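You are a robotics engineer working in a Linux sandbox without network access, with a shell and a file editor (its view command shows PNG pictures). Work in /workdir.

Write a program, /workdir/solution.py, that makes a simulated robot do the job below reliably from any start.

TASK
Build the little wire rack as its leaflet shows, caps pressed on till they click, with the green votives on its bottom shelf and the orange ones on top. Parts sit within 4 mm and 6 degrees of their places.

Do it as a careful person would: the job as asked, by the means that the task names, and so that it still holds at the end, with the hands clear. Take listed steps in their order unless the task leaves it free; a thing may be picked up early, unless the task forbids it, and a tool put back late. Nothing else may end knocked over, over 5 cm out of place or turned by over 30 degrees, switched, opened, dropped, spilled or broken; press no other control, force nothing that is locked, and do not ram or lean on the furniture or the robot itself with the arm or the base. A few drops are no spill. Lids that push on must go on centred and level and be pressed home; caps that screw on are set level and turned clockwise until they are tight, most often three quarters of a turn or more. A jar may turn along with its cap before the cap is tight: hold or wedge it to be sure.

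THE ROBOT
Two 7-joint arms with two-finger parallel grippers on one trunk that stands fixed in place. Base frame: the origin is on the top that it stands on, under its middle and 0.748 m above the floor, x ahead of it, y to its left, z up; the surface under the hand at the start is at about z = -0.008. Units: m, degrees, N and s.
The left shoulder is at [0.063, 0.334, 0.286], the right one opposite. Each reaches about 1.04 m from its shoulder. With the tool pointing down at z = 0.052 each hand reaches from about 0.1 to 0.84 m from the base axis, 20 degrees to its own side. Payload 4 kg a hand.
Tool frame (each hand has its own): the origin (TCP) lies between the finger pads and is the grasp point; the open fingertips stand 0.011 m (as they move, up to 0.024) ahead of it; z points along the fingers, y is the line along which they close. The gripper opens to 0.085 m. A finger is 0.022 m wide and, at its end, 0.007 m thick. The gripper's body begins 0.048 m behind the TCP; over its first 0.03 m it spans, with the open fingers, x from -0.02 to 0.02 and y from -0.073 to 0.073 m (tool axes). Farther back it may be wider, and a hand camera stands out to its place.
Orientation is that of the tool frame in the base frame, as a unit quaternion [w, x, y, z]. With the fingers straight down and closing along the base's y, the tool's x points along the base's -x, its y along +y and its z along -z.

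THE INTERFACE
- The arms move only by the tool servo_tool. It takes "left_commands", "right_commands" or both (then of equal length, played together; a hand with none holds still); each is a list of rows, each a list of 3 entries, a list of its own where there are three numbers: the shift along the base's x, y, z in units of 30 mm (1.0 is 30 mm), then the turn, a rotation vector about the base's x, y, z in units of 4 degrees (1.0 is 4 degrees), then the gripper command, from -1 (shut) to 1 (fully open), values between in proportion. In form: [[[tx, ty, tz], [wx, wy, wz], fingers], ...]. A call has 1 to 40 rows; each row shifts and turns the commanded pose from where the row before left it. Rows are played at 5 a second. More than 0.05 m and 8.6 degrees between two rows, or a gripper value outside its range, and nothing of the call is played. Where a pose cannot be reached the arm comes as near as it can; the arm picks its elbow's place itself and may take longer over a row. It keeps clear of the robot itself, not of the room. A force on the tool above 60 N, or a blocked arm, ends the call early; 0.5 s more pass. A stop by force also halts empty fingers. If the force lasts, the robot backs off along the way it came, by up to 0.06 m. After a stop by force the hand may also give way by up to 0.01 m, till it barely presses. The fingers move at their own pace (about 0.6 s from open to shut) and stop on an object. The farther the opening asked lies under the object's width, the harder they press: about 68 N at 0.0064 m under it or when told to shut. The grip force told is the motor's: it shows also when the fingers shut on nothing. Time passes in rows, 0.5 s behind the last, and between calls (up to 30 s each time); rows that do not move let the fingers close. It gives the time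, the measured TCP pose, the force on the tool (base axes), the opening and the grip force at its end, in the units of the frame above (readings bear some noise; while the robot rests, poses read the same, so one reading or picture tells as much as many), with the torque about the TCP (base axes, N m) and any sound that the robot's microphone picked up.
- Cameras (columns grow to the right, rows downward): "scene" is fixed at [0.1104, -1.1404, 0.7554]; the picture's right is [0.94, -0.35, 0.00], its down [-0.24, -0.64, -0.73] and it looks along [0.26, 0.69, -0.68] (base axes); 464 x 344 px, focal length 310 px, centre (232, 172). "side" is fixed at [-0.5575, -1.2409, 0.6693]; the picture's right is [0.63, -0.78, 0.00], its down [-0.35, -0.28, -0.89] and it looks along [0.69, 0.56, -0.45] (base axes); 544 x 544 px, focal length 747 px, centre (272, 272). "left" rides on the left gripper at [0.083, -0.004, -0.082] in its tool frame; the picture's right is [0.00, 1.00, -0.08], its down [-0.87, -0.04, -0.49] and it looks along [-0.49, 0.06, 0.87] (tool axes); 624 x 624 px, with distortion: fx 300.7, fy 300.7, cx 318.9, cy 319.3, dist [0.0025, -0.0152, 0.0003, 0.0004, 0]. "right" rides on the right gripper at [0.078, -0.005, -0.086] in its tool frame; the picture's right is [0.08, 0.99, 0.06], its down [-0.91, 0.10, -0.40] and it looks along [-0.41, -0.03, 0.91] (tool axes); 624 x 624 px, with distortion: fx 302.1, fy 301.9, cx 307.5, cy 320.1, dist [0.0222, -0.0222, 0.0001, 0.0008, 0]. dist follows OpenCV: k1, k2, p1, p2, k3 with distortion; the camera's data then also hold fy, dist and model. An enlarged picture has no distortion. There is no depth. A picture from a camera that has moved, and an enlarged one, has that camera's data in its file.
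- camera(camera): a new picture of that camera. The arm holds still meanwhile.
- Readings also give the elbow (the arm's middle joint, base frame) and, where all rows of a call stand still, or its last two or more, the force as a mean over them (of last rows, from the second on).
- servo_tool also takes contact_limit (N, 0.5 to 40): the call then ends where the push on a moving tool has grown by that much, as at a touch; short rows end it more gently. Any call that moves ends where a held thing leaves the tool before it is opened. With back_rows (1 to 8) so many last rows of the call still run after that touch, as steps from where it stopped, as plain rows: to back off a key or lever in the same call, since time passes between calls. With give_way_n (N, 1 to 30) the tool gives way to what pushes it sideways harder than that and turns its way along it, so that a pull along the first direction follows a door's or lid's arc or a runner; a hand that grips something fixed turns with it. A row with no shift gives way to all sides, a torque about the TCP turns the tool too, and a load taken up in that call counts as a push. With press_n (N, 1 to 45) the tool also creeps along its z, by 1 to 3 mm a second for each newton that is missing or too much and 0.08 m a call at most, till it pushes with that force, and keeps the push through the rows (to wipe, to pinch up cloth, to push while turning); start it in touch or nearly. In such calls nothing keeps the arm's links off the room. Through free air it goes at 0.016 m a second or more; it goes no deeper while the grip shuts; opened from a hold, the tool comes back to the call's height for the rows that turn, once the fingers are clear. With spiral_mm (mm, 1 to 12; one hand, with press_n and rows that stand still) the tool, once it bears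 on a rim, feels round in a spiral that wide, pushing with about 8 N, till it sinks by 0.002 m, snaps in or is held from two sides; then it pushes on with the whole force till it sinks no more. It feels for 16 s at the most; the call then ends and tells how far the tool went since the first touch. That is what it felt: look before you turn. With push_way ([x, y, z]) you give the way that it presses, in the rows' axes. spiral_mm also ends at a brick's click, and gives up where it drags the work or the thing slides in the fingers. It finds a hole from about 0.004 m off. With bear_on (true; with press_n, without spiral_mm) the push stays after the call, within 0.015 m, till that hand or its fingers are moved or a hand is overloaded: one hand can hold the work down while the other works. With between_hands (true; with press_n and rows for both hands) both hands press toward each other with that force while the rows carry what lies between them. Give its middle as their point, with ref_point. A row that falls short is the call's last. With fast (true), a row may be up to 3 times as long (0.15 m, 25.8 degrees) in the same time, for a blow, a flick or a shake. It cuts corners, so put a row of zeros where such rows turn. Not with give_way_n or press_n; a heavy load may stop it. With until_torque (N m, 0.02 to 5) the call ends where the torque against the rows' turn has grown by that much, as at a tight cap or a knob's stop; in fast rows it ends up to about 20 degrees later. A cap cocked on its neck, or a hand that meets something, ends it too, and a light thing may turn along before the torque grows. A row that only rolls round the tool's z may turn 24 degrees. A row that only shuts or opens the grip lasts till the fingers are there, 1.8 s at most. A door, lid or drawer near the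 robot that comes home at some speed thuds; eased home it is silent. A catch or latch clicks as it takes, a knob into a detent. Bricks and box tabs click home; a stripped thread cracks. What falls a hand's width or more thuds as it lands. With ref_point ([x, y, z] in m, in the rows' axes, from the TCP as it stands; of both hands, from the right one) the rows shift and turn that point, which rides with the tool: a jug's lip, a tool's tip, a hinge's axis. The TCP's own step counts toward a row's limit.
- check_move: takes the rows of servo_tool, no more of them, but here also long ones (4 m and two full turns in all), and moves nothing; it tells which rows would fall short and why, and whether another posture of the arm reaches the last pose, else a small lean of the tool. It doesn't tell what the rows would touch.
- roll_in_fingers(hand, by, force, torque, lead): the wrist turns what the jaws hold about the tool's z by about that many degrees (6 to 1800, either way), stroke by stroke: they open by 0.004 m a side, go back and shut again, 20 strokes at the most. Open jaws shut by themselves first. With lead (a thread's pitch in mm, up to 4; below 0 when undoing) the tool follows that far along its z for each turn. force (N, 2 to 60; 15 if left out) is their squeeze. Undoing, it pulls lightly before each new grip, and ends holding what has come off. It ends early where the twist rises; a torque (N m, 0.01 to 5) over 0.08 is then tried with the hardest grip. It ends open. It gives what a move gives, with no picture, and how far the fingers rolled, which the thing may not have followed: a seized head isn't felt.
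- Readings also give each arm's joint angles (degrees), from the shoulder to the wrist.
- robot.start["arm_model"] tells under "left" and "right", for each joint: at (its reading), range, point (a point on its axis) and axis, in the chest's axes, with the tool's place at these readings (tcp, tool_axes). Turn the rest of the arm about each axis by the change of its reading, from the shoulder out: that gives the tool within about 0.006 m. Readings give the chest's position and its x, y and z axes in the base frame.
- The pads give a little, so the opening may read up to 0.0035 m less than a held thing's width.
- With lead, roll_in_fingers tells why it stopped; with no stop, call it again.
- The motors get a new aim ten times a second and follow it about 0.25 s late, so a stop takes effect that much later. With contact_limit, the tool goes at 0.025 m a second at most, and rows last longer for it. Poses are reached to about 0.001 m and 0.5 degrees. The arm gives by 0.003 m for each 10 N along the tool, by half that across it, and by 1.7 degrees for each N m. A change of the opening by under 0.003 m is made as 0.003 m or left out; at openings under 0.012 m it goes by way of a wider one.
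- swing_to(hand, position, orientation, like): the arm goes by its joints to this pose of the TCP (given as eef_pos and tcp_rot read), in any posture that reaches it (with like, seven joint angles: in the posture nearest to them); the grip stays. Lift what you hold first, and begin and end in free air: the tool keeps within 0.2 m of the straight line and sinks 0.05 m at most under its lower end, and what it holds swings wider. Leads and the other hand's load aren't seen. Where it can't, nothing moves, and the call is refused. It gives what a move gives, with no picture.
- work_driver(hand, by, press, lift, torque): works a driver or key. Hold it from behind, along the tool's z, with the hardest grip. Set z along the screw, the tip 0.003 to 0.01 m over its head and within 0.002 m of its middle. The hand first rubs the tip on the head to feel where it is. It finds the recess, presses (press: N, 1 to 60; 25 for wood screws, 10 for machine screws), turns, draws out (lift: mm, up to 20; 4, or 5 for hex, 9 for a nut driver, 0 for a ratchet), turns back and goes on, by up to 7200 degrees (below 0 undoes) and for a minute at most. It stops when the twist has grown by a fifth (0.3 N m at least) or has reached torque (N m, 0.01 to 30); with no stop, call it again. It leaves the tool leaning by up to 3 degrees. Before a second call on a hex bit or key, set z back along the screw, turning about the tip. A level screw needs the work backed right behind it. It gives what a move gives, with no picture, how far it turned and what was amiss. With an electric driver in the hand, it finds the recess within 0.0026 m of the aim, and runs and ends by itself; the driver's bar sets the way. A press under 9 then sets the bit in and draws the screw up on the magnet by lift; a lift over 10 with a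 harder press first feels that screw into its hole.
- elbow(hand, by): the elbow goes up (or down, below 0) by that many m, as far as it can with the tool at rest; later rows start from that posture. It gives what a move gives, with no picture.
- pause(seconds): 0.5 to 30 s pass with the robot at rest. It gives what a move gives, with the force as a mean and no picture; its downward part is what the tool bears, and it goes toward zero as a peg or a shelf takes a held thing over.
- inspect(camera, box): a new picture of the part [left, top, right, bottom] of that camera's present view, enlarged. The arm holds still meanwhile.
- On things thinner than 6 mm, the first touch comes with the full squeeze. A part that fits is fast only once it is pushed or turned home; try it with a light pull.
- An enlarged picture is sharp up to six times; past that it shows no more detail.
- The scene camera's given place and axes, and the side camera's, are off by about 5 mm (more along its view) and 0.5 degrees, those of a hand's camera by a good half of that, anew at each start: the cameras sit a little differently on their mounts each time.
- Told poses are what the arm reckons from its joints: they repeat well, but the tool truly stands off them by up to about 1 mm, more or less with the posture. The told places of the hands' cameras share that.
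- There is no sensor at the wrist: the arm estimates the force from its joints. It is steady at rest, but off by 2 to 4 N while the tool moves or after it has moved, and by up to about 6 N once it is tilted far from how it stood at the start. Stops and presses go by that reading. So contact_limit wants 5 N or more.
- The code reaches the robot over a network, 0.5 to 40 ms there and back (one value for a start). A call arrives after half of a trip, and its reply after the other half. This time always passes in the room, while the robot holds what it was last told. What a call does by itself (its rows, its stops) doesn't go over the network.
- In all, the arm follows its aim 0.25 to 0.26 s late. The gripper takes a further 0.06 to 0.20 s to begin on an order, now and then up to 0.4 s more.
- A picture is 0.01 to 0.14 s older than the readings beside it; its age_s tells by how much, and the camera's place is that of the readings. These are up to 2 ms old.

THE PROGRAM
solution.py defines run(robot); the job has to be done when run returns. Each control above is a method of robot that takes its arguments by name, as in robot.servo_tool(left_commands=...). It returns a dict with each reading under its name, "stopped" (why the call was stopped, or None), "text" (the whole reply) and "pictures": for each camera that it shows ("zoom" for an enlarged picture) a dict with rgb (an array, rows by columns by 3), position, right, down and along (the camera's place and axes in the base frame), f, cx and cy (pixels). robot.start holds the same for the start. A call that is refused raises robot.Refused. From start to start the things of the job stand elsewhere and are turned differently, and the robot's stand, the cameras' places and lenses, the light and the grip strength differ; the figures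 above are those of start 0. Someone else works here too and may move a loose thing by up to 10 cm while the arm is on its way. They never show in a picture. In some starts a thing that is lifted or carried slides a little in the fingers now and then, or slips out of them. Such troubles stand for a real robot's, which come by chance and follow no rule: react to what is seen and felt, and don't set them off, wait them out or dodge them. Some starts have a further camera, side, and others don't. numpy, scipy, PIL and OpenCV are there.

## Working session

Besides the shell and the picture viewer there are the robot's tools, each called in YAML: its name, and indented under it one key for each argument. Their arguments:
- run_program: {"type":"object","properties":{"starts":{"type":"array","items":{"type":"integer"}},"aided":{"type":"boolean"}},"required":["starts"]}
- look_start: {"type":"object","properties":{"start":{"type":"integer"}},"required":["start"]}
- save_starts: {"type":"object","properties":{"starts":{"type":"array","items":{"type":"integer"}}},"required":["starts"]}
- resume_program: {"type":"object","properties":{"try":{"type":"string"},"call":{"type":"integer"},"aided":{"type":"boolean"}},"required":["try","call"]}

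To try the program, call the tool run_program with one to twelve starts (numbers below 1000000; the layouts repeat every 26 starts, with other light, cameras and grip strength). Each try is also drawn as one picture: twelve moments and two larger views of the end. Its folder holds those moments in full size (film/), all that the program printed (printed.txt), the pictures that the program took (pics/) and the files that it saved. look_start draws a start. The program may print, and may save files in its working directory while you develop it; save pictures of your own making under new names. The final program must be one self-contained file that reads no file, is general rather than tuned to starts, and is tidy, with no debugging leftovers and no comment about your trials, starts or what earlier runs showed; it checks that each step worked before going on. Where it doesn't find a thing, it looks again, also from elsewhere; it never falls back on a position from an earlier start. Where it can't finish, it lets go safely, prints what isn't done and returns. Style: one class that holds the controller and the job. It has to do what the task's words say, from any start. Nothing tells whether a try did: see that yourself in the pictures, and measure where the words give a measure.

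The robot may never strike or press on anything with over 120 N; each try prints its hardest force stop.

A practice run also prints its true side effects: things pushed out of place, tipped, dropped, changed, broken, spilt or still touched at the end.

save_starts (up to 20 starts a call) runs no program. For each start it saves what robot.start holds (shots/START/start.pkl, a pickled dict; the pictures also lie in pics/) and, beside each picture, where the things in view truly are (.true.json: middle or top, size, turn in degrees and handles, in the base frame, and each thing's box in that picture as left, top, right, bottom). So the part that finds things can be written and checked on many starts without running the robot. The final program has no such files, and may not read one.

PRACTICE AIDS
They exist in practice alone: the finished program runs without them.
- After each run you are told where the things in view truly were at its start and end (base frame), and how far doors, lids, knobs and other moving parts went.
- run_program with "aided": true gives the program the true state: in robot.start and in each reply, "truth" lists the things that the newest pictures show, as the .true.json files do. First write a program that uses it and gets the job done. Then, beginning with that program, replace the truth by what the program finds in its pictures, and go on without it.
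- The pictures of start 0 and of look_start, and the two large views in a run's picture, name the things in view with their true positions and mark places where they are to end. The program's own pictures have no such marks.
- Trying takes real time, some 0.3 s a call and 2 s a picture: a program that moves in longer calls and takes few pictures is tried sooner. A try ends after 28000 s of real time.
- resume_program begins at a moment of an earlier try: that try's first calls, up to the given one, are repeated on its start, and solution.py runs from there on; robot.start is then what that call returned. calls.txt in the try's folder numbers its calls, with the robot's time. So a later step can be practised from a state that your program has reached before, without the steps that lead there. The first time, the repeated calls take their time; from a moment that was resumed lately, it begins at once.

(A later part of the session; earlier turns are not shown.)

```bash
cd /workdir && cat src/a_head.py src/b_edges.py
```

```text
"""Build the little wire rack and stock it with its votives."""
import contextlib
import itertools
from types import SimpleNamespace as Record

import cv2
import numpy as np
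from scipy import ndimage
from scipy.optimize import least_squares, minimize
from scipy.spatial.transform import Rotation

MM = 0.001
DEG = np.pi / 180
X, Y, Z = np.eye(3)


# ---------------------------------------------------------------- geometry

def unit(v):
    v = np.asarray(v, float)
    return v / np.maximum(np.linalg.norm(v, axis=-1, keepdims=True), 1e-12)


def wrap(angle, period=2 * np.pi):
    return (angle + period / 2) % period - period / 2


def rot(vector):
    return cv2.Rodrigues(np.asarray(vector, float))[0]


def rotvec(matrix):
    return Rotation.from_matrix(matrix).as_rotvec()


def frame(position=(0, 0, 0), axes=np.eye(3)):
    pose = np.eye(4)
    pose[:3, :3], pose[:3, 3] = axes, position
    return pose


def upright(position, yaw=0.0):
    return frame(position, rot(yaw * Z))


def inverse(pose):
    return frame(-pose[:3, :3].T @ pose[:3, 3], pose[:3, :3].T)


def apply(pose, points):
    return np.asarray(points, float) @ pose[:3, :3].T + pose[:3, 3]


def shifted(pose, by):
    return frame(pose[:3, 3] + by, pose[:3, :3])


def yaw_of(pose):
    return np.arctan2(pose[1, 0], pose[0, 0])


def tilt_of(pose):
    return np.arccos(np.clip(pose[2, 2], -1, 1))


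def bearing(angle):
    return np.array([np.cos(angle), np.sin(angle), 0.0])


def apart(a, b):
    """Level distance between two points."""
    return np.linalg.norm((np.asarray(a) - b)[..., :2], axis=-1)


def without(things, *unwanted):
    return [thing for thing in things if not any(thing is other for other in unwanted)]


# ---------------------------------------------------------------- outlines in pictures
# A view is an undistorted picture with its camera: rgb, pose, f, centre and a mask of what is hidden.
# A shape is a set of edge samples, made from level rings and from rods that show two outlines.

def make_shape(rings=(), rods=(), scale=1.0, spacing=3.0, shiny=False):
    """rings: (x, y, z, radius); rods: (end, end, radius), plain edges if the radius is 0; all in mm.

    In a shiny shape, rods that lie within others stand for streaks of light on them.
    """
    at, way, side = [], [], []
    for *middle, radius in rings:
        count = int(np.clip(18 * radius / spacing, 16, 48))
        angle = (np.arange(count) + 0.4) * 2 * np.pi / count
        out = np.c_[np.cos(angle), np.sin(angle), 0 * angle]
        at.append(middle + radius * out)
        way.append(np.cross(Z, out))
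        side.append(0 * angle)
    rods = [(np.array(a, float), np.array(b, float), radius) for a, b, radius in rods]
    for a, b, radius in rods:
        count = int(np.clip(np.linalg.norm(b - a) / spacing, 2, 48))
        for offset in {radius, -radius}:
            at.append(a + (np.arange(count)[:, None] + 0.5) / count * (b - a))
            way.append(np.tile(unit(b - a), (count, 1)))
            side.append(np.full(count, offset))
    k = scale * MM
    return Record(at=np.vstack(at) * k, way=np.vstack(way), side=np.concatenate(side) * k, shiny=shiny,
                  solids=[(a * k, b * k, radius * k) for a, b, radius in rods if radius > 1.8])


def project(view, points):
    local = (np.asarray(points) - view.pose[:3, 3]) @ view.pose[:3, :3]
    return local[..., :2] / np.maximum(local[..., 2:], 1e-3) * view.f + view.centre


def in_sight(view, pixels, border=3):
    rows, columns = view.hidden.shape
    u, v = np.round(pixels).astype(int).T
    inside = (u >= border) & (v >= border) & (u < columns - border) & (v < rows - border)
    return inside & (view.hidden[np.clip(v, 0, rows - 1), np.clip(u, 0, columns - 1)] == 0)


def behind(points, eye, solids):
    """Which points are hidden from the eye by one of the solid cylinders."""
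    ray, hidden = unit(eye - points), np.zeros(len(points), bool)
    for a, b, radius in solids:
        length, axis = np.linalg.norm(b - a), unit(b - a)
        height, climb = (points - a) @ axis, ray @ axis + 1e-9
        out, drift = points - a - np.outer(height, axis), ray - np.outer(climb, axis)
        speed, lead = (drift ** 2).sum(1) + 1e-12, (out * drift).sum(1)
        root = np.sqrt(np.maximum(lead ** 2 - speed * ((out ** 2).sum(1) - (radius - 0.1 * MM) ** 2), 0))
        ends = np.sort([-height / climb, (length - height) / climb], axis=0)
        enters = np.maximum(np.maximum((-lead - root) / speed, ends[0]), 0.2 * MM)
        hidden |= np.minimum((root - lead) / speed, ends[1]) > enters
    return hidden


def outline(shape, pose, view):
    """The visible edge samples: their places on the part, their pixels and their normals in the picture."""
    eye = apply(inverse(pose), view.pose[:3, 3])
    across = np.cross(shape.way, eye - shape.at)
    points = shape.at + across * (shape.side / np.sqrt(np.maximum((across ** 2).sum(1) - shape.side ** 2, 1e-10)))[:, None]
    world = apply(pose, points)
    pixels = project(view, world)
    tangent = project(view, world + 1e-4 * shape.way @ pose[:3, :3].T) - pixels
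    keep = (in_sight(view, pixels) & (~behind(points, eye, shape.solids) | (shape.side * shape.shiny != 0))
            & ((across ** 2).sum(1) > 4 * shape.side ** 2))
    return points[keep], pixels[keep], unit(tangent[keep, ::-1] * (-1, 1))


def tone_of(rgb):
    """The smoothed logarithm of the colours, in which edges count the same in light and shade."""
    return cv2.GaussianBlur(cv2.LUT(rgb, np.log(np.arange(16, 272, dtype=np.float32))), (0, 0), 0.8)


def crop(view, low, high, shrink=1):
    """A window of the view, made ready for finding edges."""
    left, top = np.maximum(np.floor(low), 0).astype(int)
    right, bottom = np.minimum(np.ceil(high), view.hidden.shape[::-1]).astype(int)
    size = (right - left) // shrink, (bottom - top) // shrink
    if min(size) < 8:
        return None
    window = np.s_[top:top + size[1] * shrink, left:left + size[0] * shrink]
    return Record(pose=view.pose, f=view.f / shrink, centre=(view.centre + 0.5 - (left, top)) / shrink - 0.5,
                  hidden=view.hidden[window][::shrink, ::shrink],
                  tone=tone_of(cv2.resize(view.rgb[window], size, interpolation=cv2.INTER_AREA)))


def edge_field(tone, floor=None):
    """Each pixel's edge direction as a doubled angle; its length saturates for clear edges."""
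    gx, gy = cv2.Sobel(tone, -1, 1, 0, scale=0.125), cv2.Sobel(tone, -1, 0, 1, scale=0.125)
    xx, yy, xy = (cv2.transform(product, np.ones((1, 3))) for product in (gx * gx, gy * gy, gx * gy))
    if floor is None:
        floor = float(np.clip(3 * np.sqrt(np.percentile((xx + yy)[::3, ::3], 35)), 0.012, 0.04))
    total = xx + yy + floor ** 2
    return cv2.merge([(xx - yy) / total, 2 * xy / total])


def doubled(normals):
    return np.c_[normals[:, 0] ** 2 - normals[:, 1] ** 2, 2 * normals[:, 0] * normals[:, 1]].astype(np.float32)


def sample(image, pixels):
    pixels = np.asarray(pixels, np.float32)
    return cv2.remap(image, pixels[..., 0], pixels[..., 1], cv2.INTER_LINEAR, borderMode=cv2.BORDER_REPLICATE)


def nearest_edges(window, pixels, normals, span):
    """For each sample, the distance along its normal to the likeliest edge, and how clear that edge is."""
    steps = np.arange(-np.ceil(2.5 * span) - 1.5, np.ceil(2.5 * span) + 2, 0.5)
    line = pixels[:, None] + steps[:, None] * normals[:, None]
    along = (normals[:, ::-1] * (1, -1))[:, None]
    profile = sum(sample(window.tone, line + k * along) for k in (-1.5, 0, 1.5)) / 3
    slope = np.linalg.norm(profile[:, 2:] - profile[:, :-2], axis=2)
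    before, peak, after = slope[:, :-2], slope[:, 1:-1], slope[:, 2:]
    clear = (peak > before) * (peak >= after) * peak ** 2 / (peak ** 2 + 0.035 ** 2)
    best = np.arange(len(pixels)), (clear * np.exp(-0.5 * (steps[2:-2] / span) ** 2)).argmax(1)
    fine = 0.25 * (before - after)[best] / np.minimum((before - 2 * peak + after)[best], -1e-9)
    return steps[2:-2][best[1]] + np.clip(fine, -0.5, 0.5), clear[best]


def nudged(pose, step, pivot):
    """The pose after a shift and a turn along the axes of the pivot, a frame on the part."""
    return pose @ pivot @ frame(step[:3], rot(step[3:])) @ inverse(pivot)


def fit_edges(shape, pose, windows, slack, spans=(3, 2, 1.2), pivot=np.eye(4)):
    """Move the pose till the outline lies on edges. slack: the shifts and turns to expect."""
    slack, moved = np.asarray(slack, float), np.zeros(6)
    for span in spans:
        slopes, gaps, weights = [], [], []
        for window in windows:
            points, pixels, normals = outline(shape, pose, window)
            if len(points) == 0:
                continue
            gap, clear = nearest_edges(window, pixels, normals, span)
            depth = (apply(pose, points) - window.pose[:3, 3]) @ window.pose[:3, 2]
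            pull = np.c_[normals * window.f, -((pixels - window.centre) * normals).sum(1)] / depth[:, None]
            pull = pull @ window.pose[:3, :3].T @ (pose @ pivot)[:3, :3]
            slopes.append(np.c_[pull, np.cross(apply(inverse(pivot), points), pull)] * slack)
            gaps.append(gap)
            weights.append(clear)
        if not gaps:
            break
        slope, gap, clear = np.vstack(slopes), np.concatenate(gaps), np.concatenate(weights)
        step = np.zeros(6)
        for _ in range(5):
            weight = clear / (1 + ((gap - slope @ step) / (0.5 * span)) ** 2)
            step = np.linalg.solve(slope.T @ (slope * weight[:, None]) + np.eye(6), slope.T @ (weight * gap) - moved)
        moved += step
        pose = nudged(pose, step * slack, pivot)
    return pose


def edge_match(shape, pose, windows):
    """How well the outline lies on edges of its own direction: about 0 by chance, 1 at best."""
    total, count = 0.0, 0
    for window in windows:
        _, pixels, normals = outline(shape, pose, window)
        if len(pixels):
            total += float((sample(window.field, pixels[None])[0] * doubled(normals)).sum())
            count += len(pixels)
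    return total / max(count, 0.3 * len(shape.at))


def window_on(view, shape, pose, reach, grain=0.1 * MM):
    """The window that holds the shape wherever it is within reach; None if too little of it is in view."""
    _, pixels, _ = outline(shape, pose, view)
    if len(pixels) < 12:
        return None
    per_metre = view.f / ((apply(pose, shape.at.mean(0)) - view.pose[:3, 3]) @ view.pose[:3, 2])
    margin = reach * per_metre + 12
    window = crop(view, pixels.min(0) - margin, pixels.max(0) + margin, max(1, int(grain * per_metre + 0.5)))
    if window:
        window.field, window.per_metre = edge_field(window.tone), per_metre * window.f / view.f
    return window


def best_shifts(window, shape, pose, reach, count=3):
    """Slide the outline over the window; gives the best poses, each with its match."""
    points, pixels, normals = outline(shape, pose, window)
    if len(points) < 12:
        return []
    span = int(reach * window.per_metre) + 1
    planes = [np.pad(plane, span) for plane in cv2.split(window.field)]
    votes = np.zeros((2 * span + 1,) * 2, np.float32)
    for (u, v), weights in zip(np.round(pixels).astype(int), doubled(normals)):
        for plane, weight in zip(planes, weights):
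            votes += weight * plane[v:v + 2 * span + 1, u:u + 2 * span + 1]
    found = []
    for _ in range(count):
        _, top, _, spot = cv2.minMaxLoc(votes)
        shift = window.pose[:3, :2] @ (np.array(spot) - span) / window.per_metre
        found.append((top / max(len(points), 0.3 * len(shape.at)), shifted(pose, shift)))
        cv2.circle(votes, spot, 4, -1e3, -1)
    return [item for item in found if item[0] >= 0.8 * found[0][0]]


def sight(view, mark, pose, reach, turn=(0, 0, 0)):
    """Find a mark near where the part's pose puts it. The line of sight is exact, the distance along it is not."""
    shape, pose = mark.shape, pose @ frame(mark.offset)
    coarse = window_on(view, shape, pose, reach, max(0.25 * MM, reach / 50))
    best = None
    for _, guess in best_shifts(coarse, shape, pose, reach) if coarse else []:
        slack = (*[15 * MM] * 3, *turn)
        guess = fit_edges(shape, guess, [coarse], slack, (2, 1.2))
        fine = window_on(view, shape, guess, MM) if coarse.f < view.f else coarse
        if fine is None:
            continue
        if fine is not coarse:
            guess = fit_edges(shape, guess, [fine], slack, (2, 1.2))
        match = edge_match(shape, guess, [fine])
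        if best is None or match > best.match:
            best = Record(pose=guess, point=guess[:3, 3], eye=view.pose[:3, 3], offset=mark.offset, match=match)
    return best


def miss(sighting, point):
    """How far the point lies off the line of sight, as a vector."""
    way, gap = unit(sighting.point - sighting.eye), point - sighting.point
    return gap - (gap @ way) * way


def at_height(sighting, height):
    ray = sighting.point - sighting.eye
    return sighting.eye + ray * (height - sighting.eye[2]) / ray[2]


def settle(pose, sightings, slack, pivot=np.eye(4), noise=0.15 * MM):
    """The pose near the given one that explains the sightings of the part's marks."""
    def misfit(step):
        placed, terms = nudged(pose, step * slack, pivot), [step]
        for seen in sightings:
            point, ray = apply(placed, seen.offset), seen.point - seen.eye
            terms += [miss(seen, point) / noise, [(point - seen.point) @ ray / (0.012 * ray @ ray)]]
        return np.concatenate(terms)

    step = least_squares(misfit, np.zeros(6), loss="soft_l1", f_scale=2.0, xtol=1e-4).x
    return nudged(pose, step * slack, pivot)


def agrees(sighting, pose, within):
    """Whether the sighting fits the part's pose, in its direction and in its apparent size."""
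    point, ray = apply(pose, sighting.offset), sighting.point - sighting.eye
    return np.linalg.norm(miss(sighting, point)) < within and abs((point - sighting.point) @ ray) < 0.035 * ray @ ray


def consensus(pose, sightings, slack, needed=1, pivot=np.eye(4)):
    """The pose that enough of the sightings agree on, or None."""
    sightings = list(sightings)
    if sightings:
        pose = shifted(sightings[0].pose, (pose @ pivot - sightings[0].pose @ pivot)[:3, 3])
    while len(sightings) >= needed:
        found = settle(pose, sightings, slack, pivot)
        fits = [agrees(seen, found, MM) for seen in sightings]
        if all(fits):
            return found
        sightings.pop(int(np.argmin([seen.match + fit for seen, fit in zip(sightings, fits)])))
    return None


def held_pose(shots, kind, pose, tool):
    """The pose of a part that may have slid down between the fingers. shots: views, each with its mark."""
    alone, sightings = len(kind.held) == 1, []
    for view, mark in shots:
        tries = [sight(view, mark, shifted(pose, -slid * MM * Z), 5 * MM if alone else 12 * MM, kind.play[3:] * alone)
                 for slid in range(0, 35 if alone else 10, 3)]
        sightings += sorted((seen for seen in tries if seen and seen.match > 0.35), key=lambda seen: seen.match)[-1:]
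    across = unit(np.cross(tool[:3, 1], Z))
    pivot = inverse(pose) @ frame(tool[:3, 3], np.c_[across, np.cross(Z, across), Z])
    found = consensus(pose, sightings, kind.play, pivot=pivot)
    if found is None or np.linalg.norm(((found - pose) @ pivot)[:3, 3]) > 1.8 * MM:
        found = consensus(pose, sightings, kind.play * (1, 1, 40, 1, 1, 1), pivot=pivot)
    if found is None or alone:
        return found
    windows = [window for view, _ in shots if (window := window_on(view, kind.whole, found, MM))]
    return fit_edges(kind.whole, found, windows, kind.play, pivot=pivot)
```

```bash
cd /workdir && cat src/c_parts.py src/d_hand.py
```

```text
# ---------------------------------------------------------------- the kit
# Sizes are in mm for a kit of scale 1. A part's frame has its origin in the middle of its underside.

COUNTS = {"footed shelf": 1, "shelf": 2, "long post": 4, "short post": 4, "votive": 4, "cap": 4, "rail": 2}
CORNERS = [(105, 56), (-105, 56), (-105, -56), (105, -56)]
SOCKETS = [(60, 62.8), (-60, 62.8), (-60, -62.8), (60, -62.8)]
STANDS = [(36, 0), (-36, 0)]
COLLAR, FOOT, STUD, PIN, BLOCK, LEG = 14.0, 5.6, 15.2, 29.0, 14.5, 10.5
LONG, SHORT, CAP, VOTIVE, RAIL = 120.6, 92.5, 22.0, 50.0, 44.5
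STANDING = np.array([5 * MM, 5 * MM, 0.5 * MM, 0, 0, 3 * DEG])
FALLEN = np.array([3 * MM, 3 * MM, 3 * MM, 1 * DEG, 3 * DEG, 0])


def turned(rings, drums=()):
    """A round figure from rings (z, radius) and solid drums (from z, to z, radius)."""
    return [(0, 0, z, r) for z, r in rings], [((0, 0, low), (0, 0, high), r) for low, high, r in drums]


def rail_figure(lowest=LEG):
    bend = [(52 + 8 * np.cos(a), 0, RAIL - 10 + 8 * np.sin(a)) for a in np.linspace(0, np.pi / 2, 5)]
    half = [(60, 0, lowest), *bend]
    line = half + [(-x, y, z) for x, y, z in half[::-1]]
    return [], [(a, b, 2) for a, b in zip(line, line[1:])] + [((-57, 0, 28.3), (57, 0, 28.3), 1.5)]


def post_figure(length, lips=(-0.6, 0.6)):
    shoulder = length - PIN
    grooves = [(z + lip, 8) for z in np.arange(25.1, shoulder - 8, 12.7) for lip in lips]
    return turned([(length, 3), (length - 1.5, 4.5), (shoulder, 4.5), (shoulder, 8), (0, 8), (0, 5), *grooves],
                  [(shoulder, length - 1.5, 4.5), (0, shoulder, 8)])


def sheen_figure(length):
    """A post as it shows from afar: grooves across it, and streaks of light between them."""
    streaks = [(0, 12.7 * ((length - PIN + 1) // 12.7), r) for r in (8, 6, 4.3, 2.6, 0.9)]
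    streaks += [(length - 27, length - 1.5, r) for r in (4.5, 3.2, 1.9, 0.6)]
    return post_figure(length, (-0.2, 0.2))[0], turned([], streaks)[1]


def deck_figure(top):
    wires = [((x, -53, top - 0.8), (x, 53, top - 0.8), 0.8) for x in range(-75, 76, 10)]
    for side, z in itertools.product((1, -1), (top - 1.7, top - 12)):
        wires += [((-94, 56 * side, z), (94, 56 * side, z), 1.5), ((105 * side, -45, z), (105 * side, 45, z), 1.5)]
    return [], wires


def make_marks(figure, scale, places=((0, 0, 0),)):
    shape = make_shape(*figure, scale, 1.5)
    return [Record(shape=shape, figure=figure, offset=np.array(place) * scale * MM) for place in places]


def at_corners(height, corners=CORNERS):
    return [(x, y, height) for x, y in corners]


COLLAR_FIGURE = turned([(0, 5.45), (0, 10), (-COLLAR, 10)], [(-COLLAR, 0, 10)])
STUD_FIGURE = turned([(STUD, 3), (STUD - 1.5, 4.5), (0, 10), (-COLLAR, 10)], [(0, STUD - 1.5, 4.5), (-COLLAR, 0, 10)])
PIN_FIGURE = turned([(PIN, 3), (PIN - 1.5, 4.5), (0, 4.5), (0, 8)], [(0, PIN - 1.5, 4.5), (-20, 0, 8)])
SOCKET_FIGURE = turned([(0, 5.43), (0, 3.55), (-1.27, 2.33)])
CAP_FIGURE = turned([(CAP - 2.5, 10.4), (0, 10.4)], [(0, CAP - 2.5, 10.4)])
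VOTIVE_FIGURE = turned([(VOTIVE, 22), (VOTIVE, 19.9), (0, 20)], [(z, z + 9.8, 20.2 + z / 25) for z in range(0, 50, 10)])
DOME = [(x, 0, CAP + 0.2 - x * x / 40) for x in (-9, -3, 3, 9)]
FALLEN_CAP_FIGURE = CAP_FIGURE[0] + [(0, 0, 0, 5.1)], CAP_FIGURE[1] + [(a, b, 0) for a, b in zip(DOME, DOME[1:])]


def pinch(point, yaw, tilt, bite, width, room, cost=0.0):
    """A grip: the fingertips reach the bite past the point, shut to the width and open by the room."""
    tool = backed(frame(np.multiply(point, MM), pointing(yaw, tilt)), fingertip(width * MM) - bite * MM)
    return Record(pose=tool, width=width * MM, opening=(width + room) * MM, cost=cost)


def from_above(height, bite, width, room, asides=(0,)):
    """Grips on an upright part; tilted fingertips reach no lower than straight ones."""
    return [pinch((aside, 0, height), 0, tilt, (bite - 8 * abs(np.sin(tilt))) / np.cos(tilt), width, room,
                  3.8 * abs(tilt) + 0.5 * bool(aside)) for aside in asides for tilt in np.arange(-45, 46, 9) * DEG]


def from_aside(heights, width):
    """Grips on a round part from all sides, for when it has fallen; the deeper and the wider open, the better."""
    return [pinch((0, 0, height), 0, tilt * DEG, bite, width, room, (8 - bite) / 6 + (10 - room) / 4)
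            for height, tilt, bite, room in itertools.product(heights, range(-165, 181, 15), (8, 5, 2, -1, -3), (10, 4))]


def by_corners(scale):
    """Grips with one finger on a collar and the other in the angle behind it: these bear a shelf's leverage."""
    outer, inner = 10 * scale, 11 + 2.1 * scale
    inset = (inner - outer) / np.sqrt(8)
    return [pinch((105 * scale - inset, side * (56 * scale - inset), 7), (turn - 45 * side) * DEG, 0, 6.2,
                  outer + inner, 3.5, turn / 180) for side in (1, -1) for turn in (0, 180)]


def by_ends(scale):
    """Grips on the end of a shelf whose corners are out of reach."""
    return [pinch((105 * scale, aside * scale, 7), yaw * DEG, tilt, (6.2 - 11 * abs(np.sin(tilt))) / np.cos(tilt), 3 * scale, 13,
                  8 + 3 * abs(tilt) + abs(aside) / 20)
            for aside, yaw, tilt in itertools.product((0, 28, -28), (90, -90), (0, 20 * DEG, -20 * DEG))]


def make_kit(scale):
    """The kinds of part.

    marks: the shapes that tell one, each with its place on the part. waiting, held: the same, in its
    holder and in the hand. whole: all of its outline.
    bulk: the room it takes, as blocks (x, y, from z, to z, half length, half width, rounding).
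    rests: how high over the table it waits. rings: their height and radii, to spot it from above.
    spins: the turns about its z that leave it the same. slack, play: how far it may be from where it was
    seen, on the table and in the hand.
    fallen: the same kind when it lies about anyhow.
    """
    k, kit = scale * MM, {}

    def kind(name, marks, more, bulk, rests, rings, grips, turns=24, sway=(0, 0, 0)):
        circles, rods = [], []
        for mark in marks + more:
            circles += [(*(ring[:3] + mark.offset / k), ring[3]) for ring in mark.figure[0]]
            rods += [(a + mark.offset / k, b + mark.offset / k, r) for a, b, r in mark.figure[1]]
        kit[name] = Record(name=name, marks=marks, waiting=marks, held=marks, whole=make_shape(circles, rods, scale, 1.5),
                           bulk=np.array(bulk) * k, rests=rests * k, rings=np.array(rings) * k, grips=grips,
                           spins=np.arange(turns) * 2 * np.pi / turns, slack=STANDING * (1, 1, 1, 1, 1, turns == 2),
                           play=np.r_[0.8 * MM, 0.5 * MM, 0.6 * MM, np.multiply(sway, DEG)], fallen=None)

    def fallen(name, figure, size, grips, sparse=None):
        marks = make_marks(figure, scale)
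        changes = dict(marks=marks, waiting=marks, held=marks, whole=marks[0].shape, rests=0.0, grips=grips, slack=FALLEN,
                       sparse=sparse or make_shape(*figure, scale, size / 12), size=size * k, middle=kit[name].bulk[-1, 3] / 2 * Z)
        kit[name].fallen = Record(**{**vars(kit[name]), **changes})

    def shelf(name, corner, top, height, more):
        bulk = [(0, 0, 0, top, 76, 69, 0), *((x, y, 0, height, 0, 0, 11) for x, y in CORNERS)]
        for side in 1, -1:
            bulk += [(105 * side, 0, 0, top, 2, 56, 0), (0, 56 * side, 0, top, 105, 2, 0)]
        kind(name, make_marks(corner, scale, at_corners(top)), more + make_marks(deck_figure(top), scale), bulk, 0,
             (top, 10), by_corners(scale) + by_ends(scale), 2, (2, 3, 0.7))

    def post(name, length):
        bulk = [(0, 0, 0, length - PIN, 0, 0, 8), (0, 0, 0, length, 0, 0, 4.5)]
        kind(name, make_marks(post_figure(length), scale), [], bulk, BLOCK, (length - PIN, 8),
             from_above((length - 14) * scale, 12 * scale, 9 * scale, 10), sway=(0.7, 3, 0))
        fallen(name, post_figure(length), length / 2, from_aside([(length - 14) * scale], 9 * scale)
               + from_aside(np.arange(length - PIN - 12, 9, -17) * scale, 16 * scale),
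               make_shape(*sheen_figure(length), scale, 12.6, True))

    sockets = make_marks(SOCKET_FIGURE, scale, at_corners(COLLAR, SOCKETS))
    shelf("shelf", COLLAR_FIGURE, COLLAR, COLLAR, sockets)
    shelf("footed shelf", STUD_FIGURE, FOOT + COLLAR, FOOT + COLLAR + STUD, [])
    post("long post", LONG)
    post("short post", SHORT)
    kind("votive", make_marks(VOTIVE_FIGURE, scale), [], [(0, 0, 0, VOTIVE, 0, 0, 22)], 0, (VOTIVE, 22, 19.9),
         from_above(29 * scale, 12 * scale, 44 * scale, 12))
    kind("cap", make_marks(CAP_FIGURE, scale), [], [(0, 0, 0, CAP, 0, 0, 10.4)], 0, (CAP - 2.5, 10.4),
         from_above(11 * scale, 8 * scale, 20.8 * scale, 10))
    kind("rail", make_marks(rail_figure(), scale), make_marks(rail_figure(0), scale), [(0, 0, 0, RAIL, 60, 0, 2)],
         BLOCK - LEG, (RAIL - 2,), from_above(35 * scale, 19 * scale, 4 * scale, 12, (0, 28, -28)), 2)
    fallen("votive", VOTIVE_FIGURE, 28, from_aside(np.array([39, 25, 11]) * scale, 43 * scale))
    fallen("cap", FALLEN_CAP_FIGURE, 16, from_aside([10 * scale], 20.8 * scale))
    fallen("rail", rail_figure(0), 60, [])
    holder = [(80, 55, LEG), (-80, 55, LEG), (-80, -15, LEG), (80, -15, LEG)]
    kit["rail"].waiting = make_marks(([], rail_figure()[1] + [(holder[i - 1], holder[i], 0) for i in range(4)]), scale)
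    kit["rail"].held, kit["shelf"].held = [], kit["shelf"].marks + sockets
    return kit


def make_steps(scale):
    """The leaflet's steps, in the footed shelf's frame.

    Each has its kind of part, the places that take one, how deep it slides on there, and the marks that
    show where the rack stands by then.
    """
    def step(name, places, depth, figure, marks, colour=None):
        return Record(name=name, colour=colour, places=[frame(np.array(place) * scale * MM) for place in places],
                      depth=depth * scale * MM, marks=make_marks(figure, scale, marks), done=[])

    bottom = FOOT + COLLAR
    middle = bottom + LONG - PIN + COLLAR
    top = middle + SHORT - PIN + COLLAR
    return [
        step("long post", at_corners(bottom), STUD, STUD_FIGURE, at_corners(bottom)),
        step("votive", at_corners(bottom, STANDS), 0, PIN_FIGURE, at_corners(middle - COLLAR), "green"),
        step("shelf", [(0, 0, middle - COLLAR)], PIN, PIN_FIGURE, at_corners(middle - COLLAR)),
        step("short post", at_corners(middle), STUD, STUD_FIGURE, at_corners(middle)),
        step("shelf", [(0, 0, top - COLLAR)], PIN, PIN_FIGURE, at_corners(top - COLLAR)),
        step("cap", at_corners(top), STUD, STUD_FIGURE, at_corners(top)),
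        step("rail", [(0, y, top - LEG) for _, y in SOCKETS[1:3]], LEG, SOCKET_FIGURE, at_corners(top, SOCKETS)),
        step("votive", at_corners(top, STANDS), 0, CAP_FIGURE, at_corners(top), "orange"),
    ]


def sits(kind, pose, place):
    """Whether a part that is seen in this pose is in the place."""
    off = inverse(place) @ pose
    turn = max(tilt_of(off), abs(wrap(yaw_of(off), np.pi)) * (len(kind.spins) == 2))
    return np.linalg.norm(off[:3, 3]) < (3.2 if kind.name in ("votive", "rail") else 5) * MM and turn < 3 * DEG


def block(pose, low, high, half=(0, 0), rounding=0.0):
    """A box along the pose's z whose upright edges are rounded; a cylinder if it is all rounding."""
    pose, half = pose @ frame((low + high) / 2 * Z), np.array([*half, (high - low) / 2])
    return Record(pose=pose, half=half, rounding=rounding, span=abs(pose[:3, :3]) @ (half + (rounding, rounding, 0)))


def blocks_of(part):
    return [block(part.pose @ frame((x, y, 0)), low, high, half, rounding) for x, y, low, high, *half, rounding in part.kind.bulk]


def clearance(points, blocks, radii=0.0, enough=0.05):
    """The least distance between balls at the points and the blocks, counted up to what is enough."""
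    radii, least = np.broadcast_to(radii, len(points)), enough
    low, high = (points - radii[:, None]).min(0), (points + radii[:, None]).max(0)
    middles, spans = np.reshape([(solid.pose[:3, 3], solid.span) for solid in blocks], (-1, 2, 3)).transpose(1, 0, 2)
    near = (np.maximum(middles - high, low - middles) < spans + enough).all(1)
    for solid in itertools.compress(blocks, near):
        x, y, z = (abs((points - solid.pose[:3, 3]) @ solid.pose[:3, :3]) - solid.half).T
        level = np.hypot(np.maximum(x, 0), np.maximum(y, 0)) + np.minimum(np.maximum(x, y), 0) - solid.rounding
        gaps = np.hypot(np.maximum(level, 0), np.maximum(z, 0)) + np.minimum(np.maximum(level, z), 0)
        least = min(least, (gaps - radii).min())
    return least


# ---------------------------------------------------------------- the hand

def fingertip(opening):
    """How far the fingertips stand ahead of the TCP."""
    return 0.93 * np.sqrt(0.05715 ** 2 - (opening / 2 - 0.005) ** 2) - 0.029


def hand_hulls(opening):
    """The hand as convex pieces, fingers first. Each spans two rectangles: x from, x to, y from, y to, z (mm)."""
    pad, tip = opening / 2 / MM, fingertip(opening) / MM
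    knuckle = 65 + pad / 5
    finger = [[(-11, 11, pad, pad + 7, tip), (-11, 11, pad, pad + 7, tip - 38)],
              [(-8, 8, pad + 6, pad + 13.5, tip - 6), (-8, 8, pad + 6, pad + 14, tip - 38)],
              [(-15, 15, pad + 1, pad + 18, tip - 37), (-19, 19, pad - 3, pad + 32, tip - 50)],
              [(-19, 19, pad - 3, pad + 32, tip - 50), (-20, 20, 7, knuckle, -68)],
              [(-20, 20, 0, knuckle, -62), (-20, 20, 0, knuckle, -95)]]
    pieces = [np.array(piece) * (1, 1, side, side, 1) for piece in finger for side in (1, -1)]
    pieces += [[(-20, 20, -24, 24, -48), (-36, 36, -36, 36, -85)],
               [(-58, 0, -24, 24, -83), (-58, 0, -24, 24, -128)],
               [(0, 106, -30, 30, -70), (0, 112, -30, 30, -125)],
               [(0, 88, -46, 46, -135), (0, 88, -46, 46, -185)]]
    return np.array([[(x, y, z) for *sides, z in piece for x in sides[:2] for y in sides[2:]] for piece in pieces]) * MM


def make_view(hand, rgb, f, centre):
    view = Record(rgb=rgb, pose=hand.tool @ hand.mount, f=f, centre=np.array(centre), hidden=np.zeros(rgb.shape[:2], np.uint8))
    for hull in hand_hulls(hand.width)[:11]:
        corners = cv2.convexHull(np.clip(project(view, apply(hand.tool, hull)), -2e4, 2e4).astype(np.int32))
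        cv2.fillConvexPoly(view.hidden, corners, 1)
        cv2.polylines(view.hidden, [corners], True, 1, 1 + int(f / 120))
    return view


def pad_edges(side):
    """The edges of one open finger pad that the hand camera sees, in the tool frame (mm)."""
    face, inner, outer = side * 42.6, side * 44.1, side * 49.13
    return [((-11, face, 7), (-11, face, -25), 0), ((-7, face, 11), (7, face, 11), 0),
            ((11, inner, 7), (11, inner, -25), 0), ((11, outer, 7), (11, outer, -25), 0),
            ((11, side * 44.6, -26.5), (11, side * 48.6, -26.5), 0), ((10, inner, 8.9), (10, side * 48.1, 8.9), 0)]


def find_tool(views):
    """Where the tool truly is, from views of its two open pads that are posed in the told tool frame."""
    pads = make_shape(rods=pad_edges(1) + pad_edges(-1), spacing=0.8)
    for farther in (0, 3, -3, 6, -6, 9, -9):
        pose, sightings = frame(farther * MM * views[0].pose[:3, 2]), []
        for view, side in zip(views, (1, -1)):
            middle = np.array([5, 45 * side, -5])
            pad = make_shape(rods=[(a - middle, b - middle, 0) for a, b, _ in pad_edges(side)], spacing=1)
            sightings.append(sight(view, Record(shape=pad, offset=middle * MM), pose, 10 * MM))
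        pose = settle(pose, list(filter(None, sightings)), [10 * MM] * 3 + [0] * 3)
        windows = list(filter(None, (window_on(view, pads, pose, 2 * MM) for view in views)))
        pose = fit_edges(pads, pose, windows, [3 * MM] * 3 + [0.3 * DEG] * 3, (8, 5, 3, 2, 1.2, 1.2))
        if len(windows) == 2 and edge_match(pads, pose, windows) > 0.8:
            return pose
    return None


def stitched(tiles):
    """One view from enlarged tiles that were taken from one place."""
    centre = np.max([tile.centre for tile in tiles], axis=0)
    size = (centre + np.max([tile.hidden.shape[::-1] - tile.centre for tile in tiles], axis=0)).astype(int)
    view = Record(rgb=np.zeros((size[1], size[0], 3), np.uint8), pose=tiles[0].pose, f=tiles[0].f, centre=centre,
                  hidden=np.ones(size[::-1], np.uint8))
    for tile in tiles:
        zoom = view.f / tile.f
        warp = np.c_[zoom * np.eye(2), centre - zoom * tile.centre]
        cv2.warpAffine(tile.rgb, warp, tuple(size), view.rgb, cv2.INTER_CUBIC, cv2.BORDER_TRANSPARENT)
        cv2.warpAffine(tile.hidden, warp, tuple(size), view.hidden, cv2.INTER_CUBIC, cv2.BORDER_TRANSPARENT)
    return view
```

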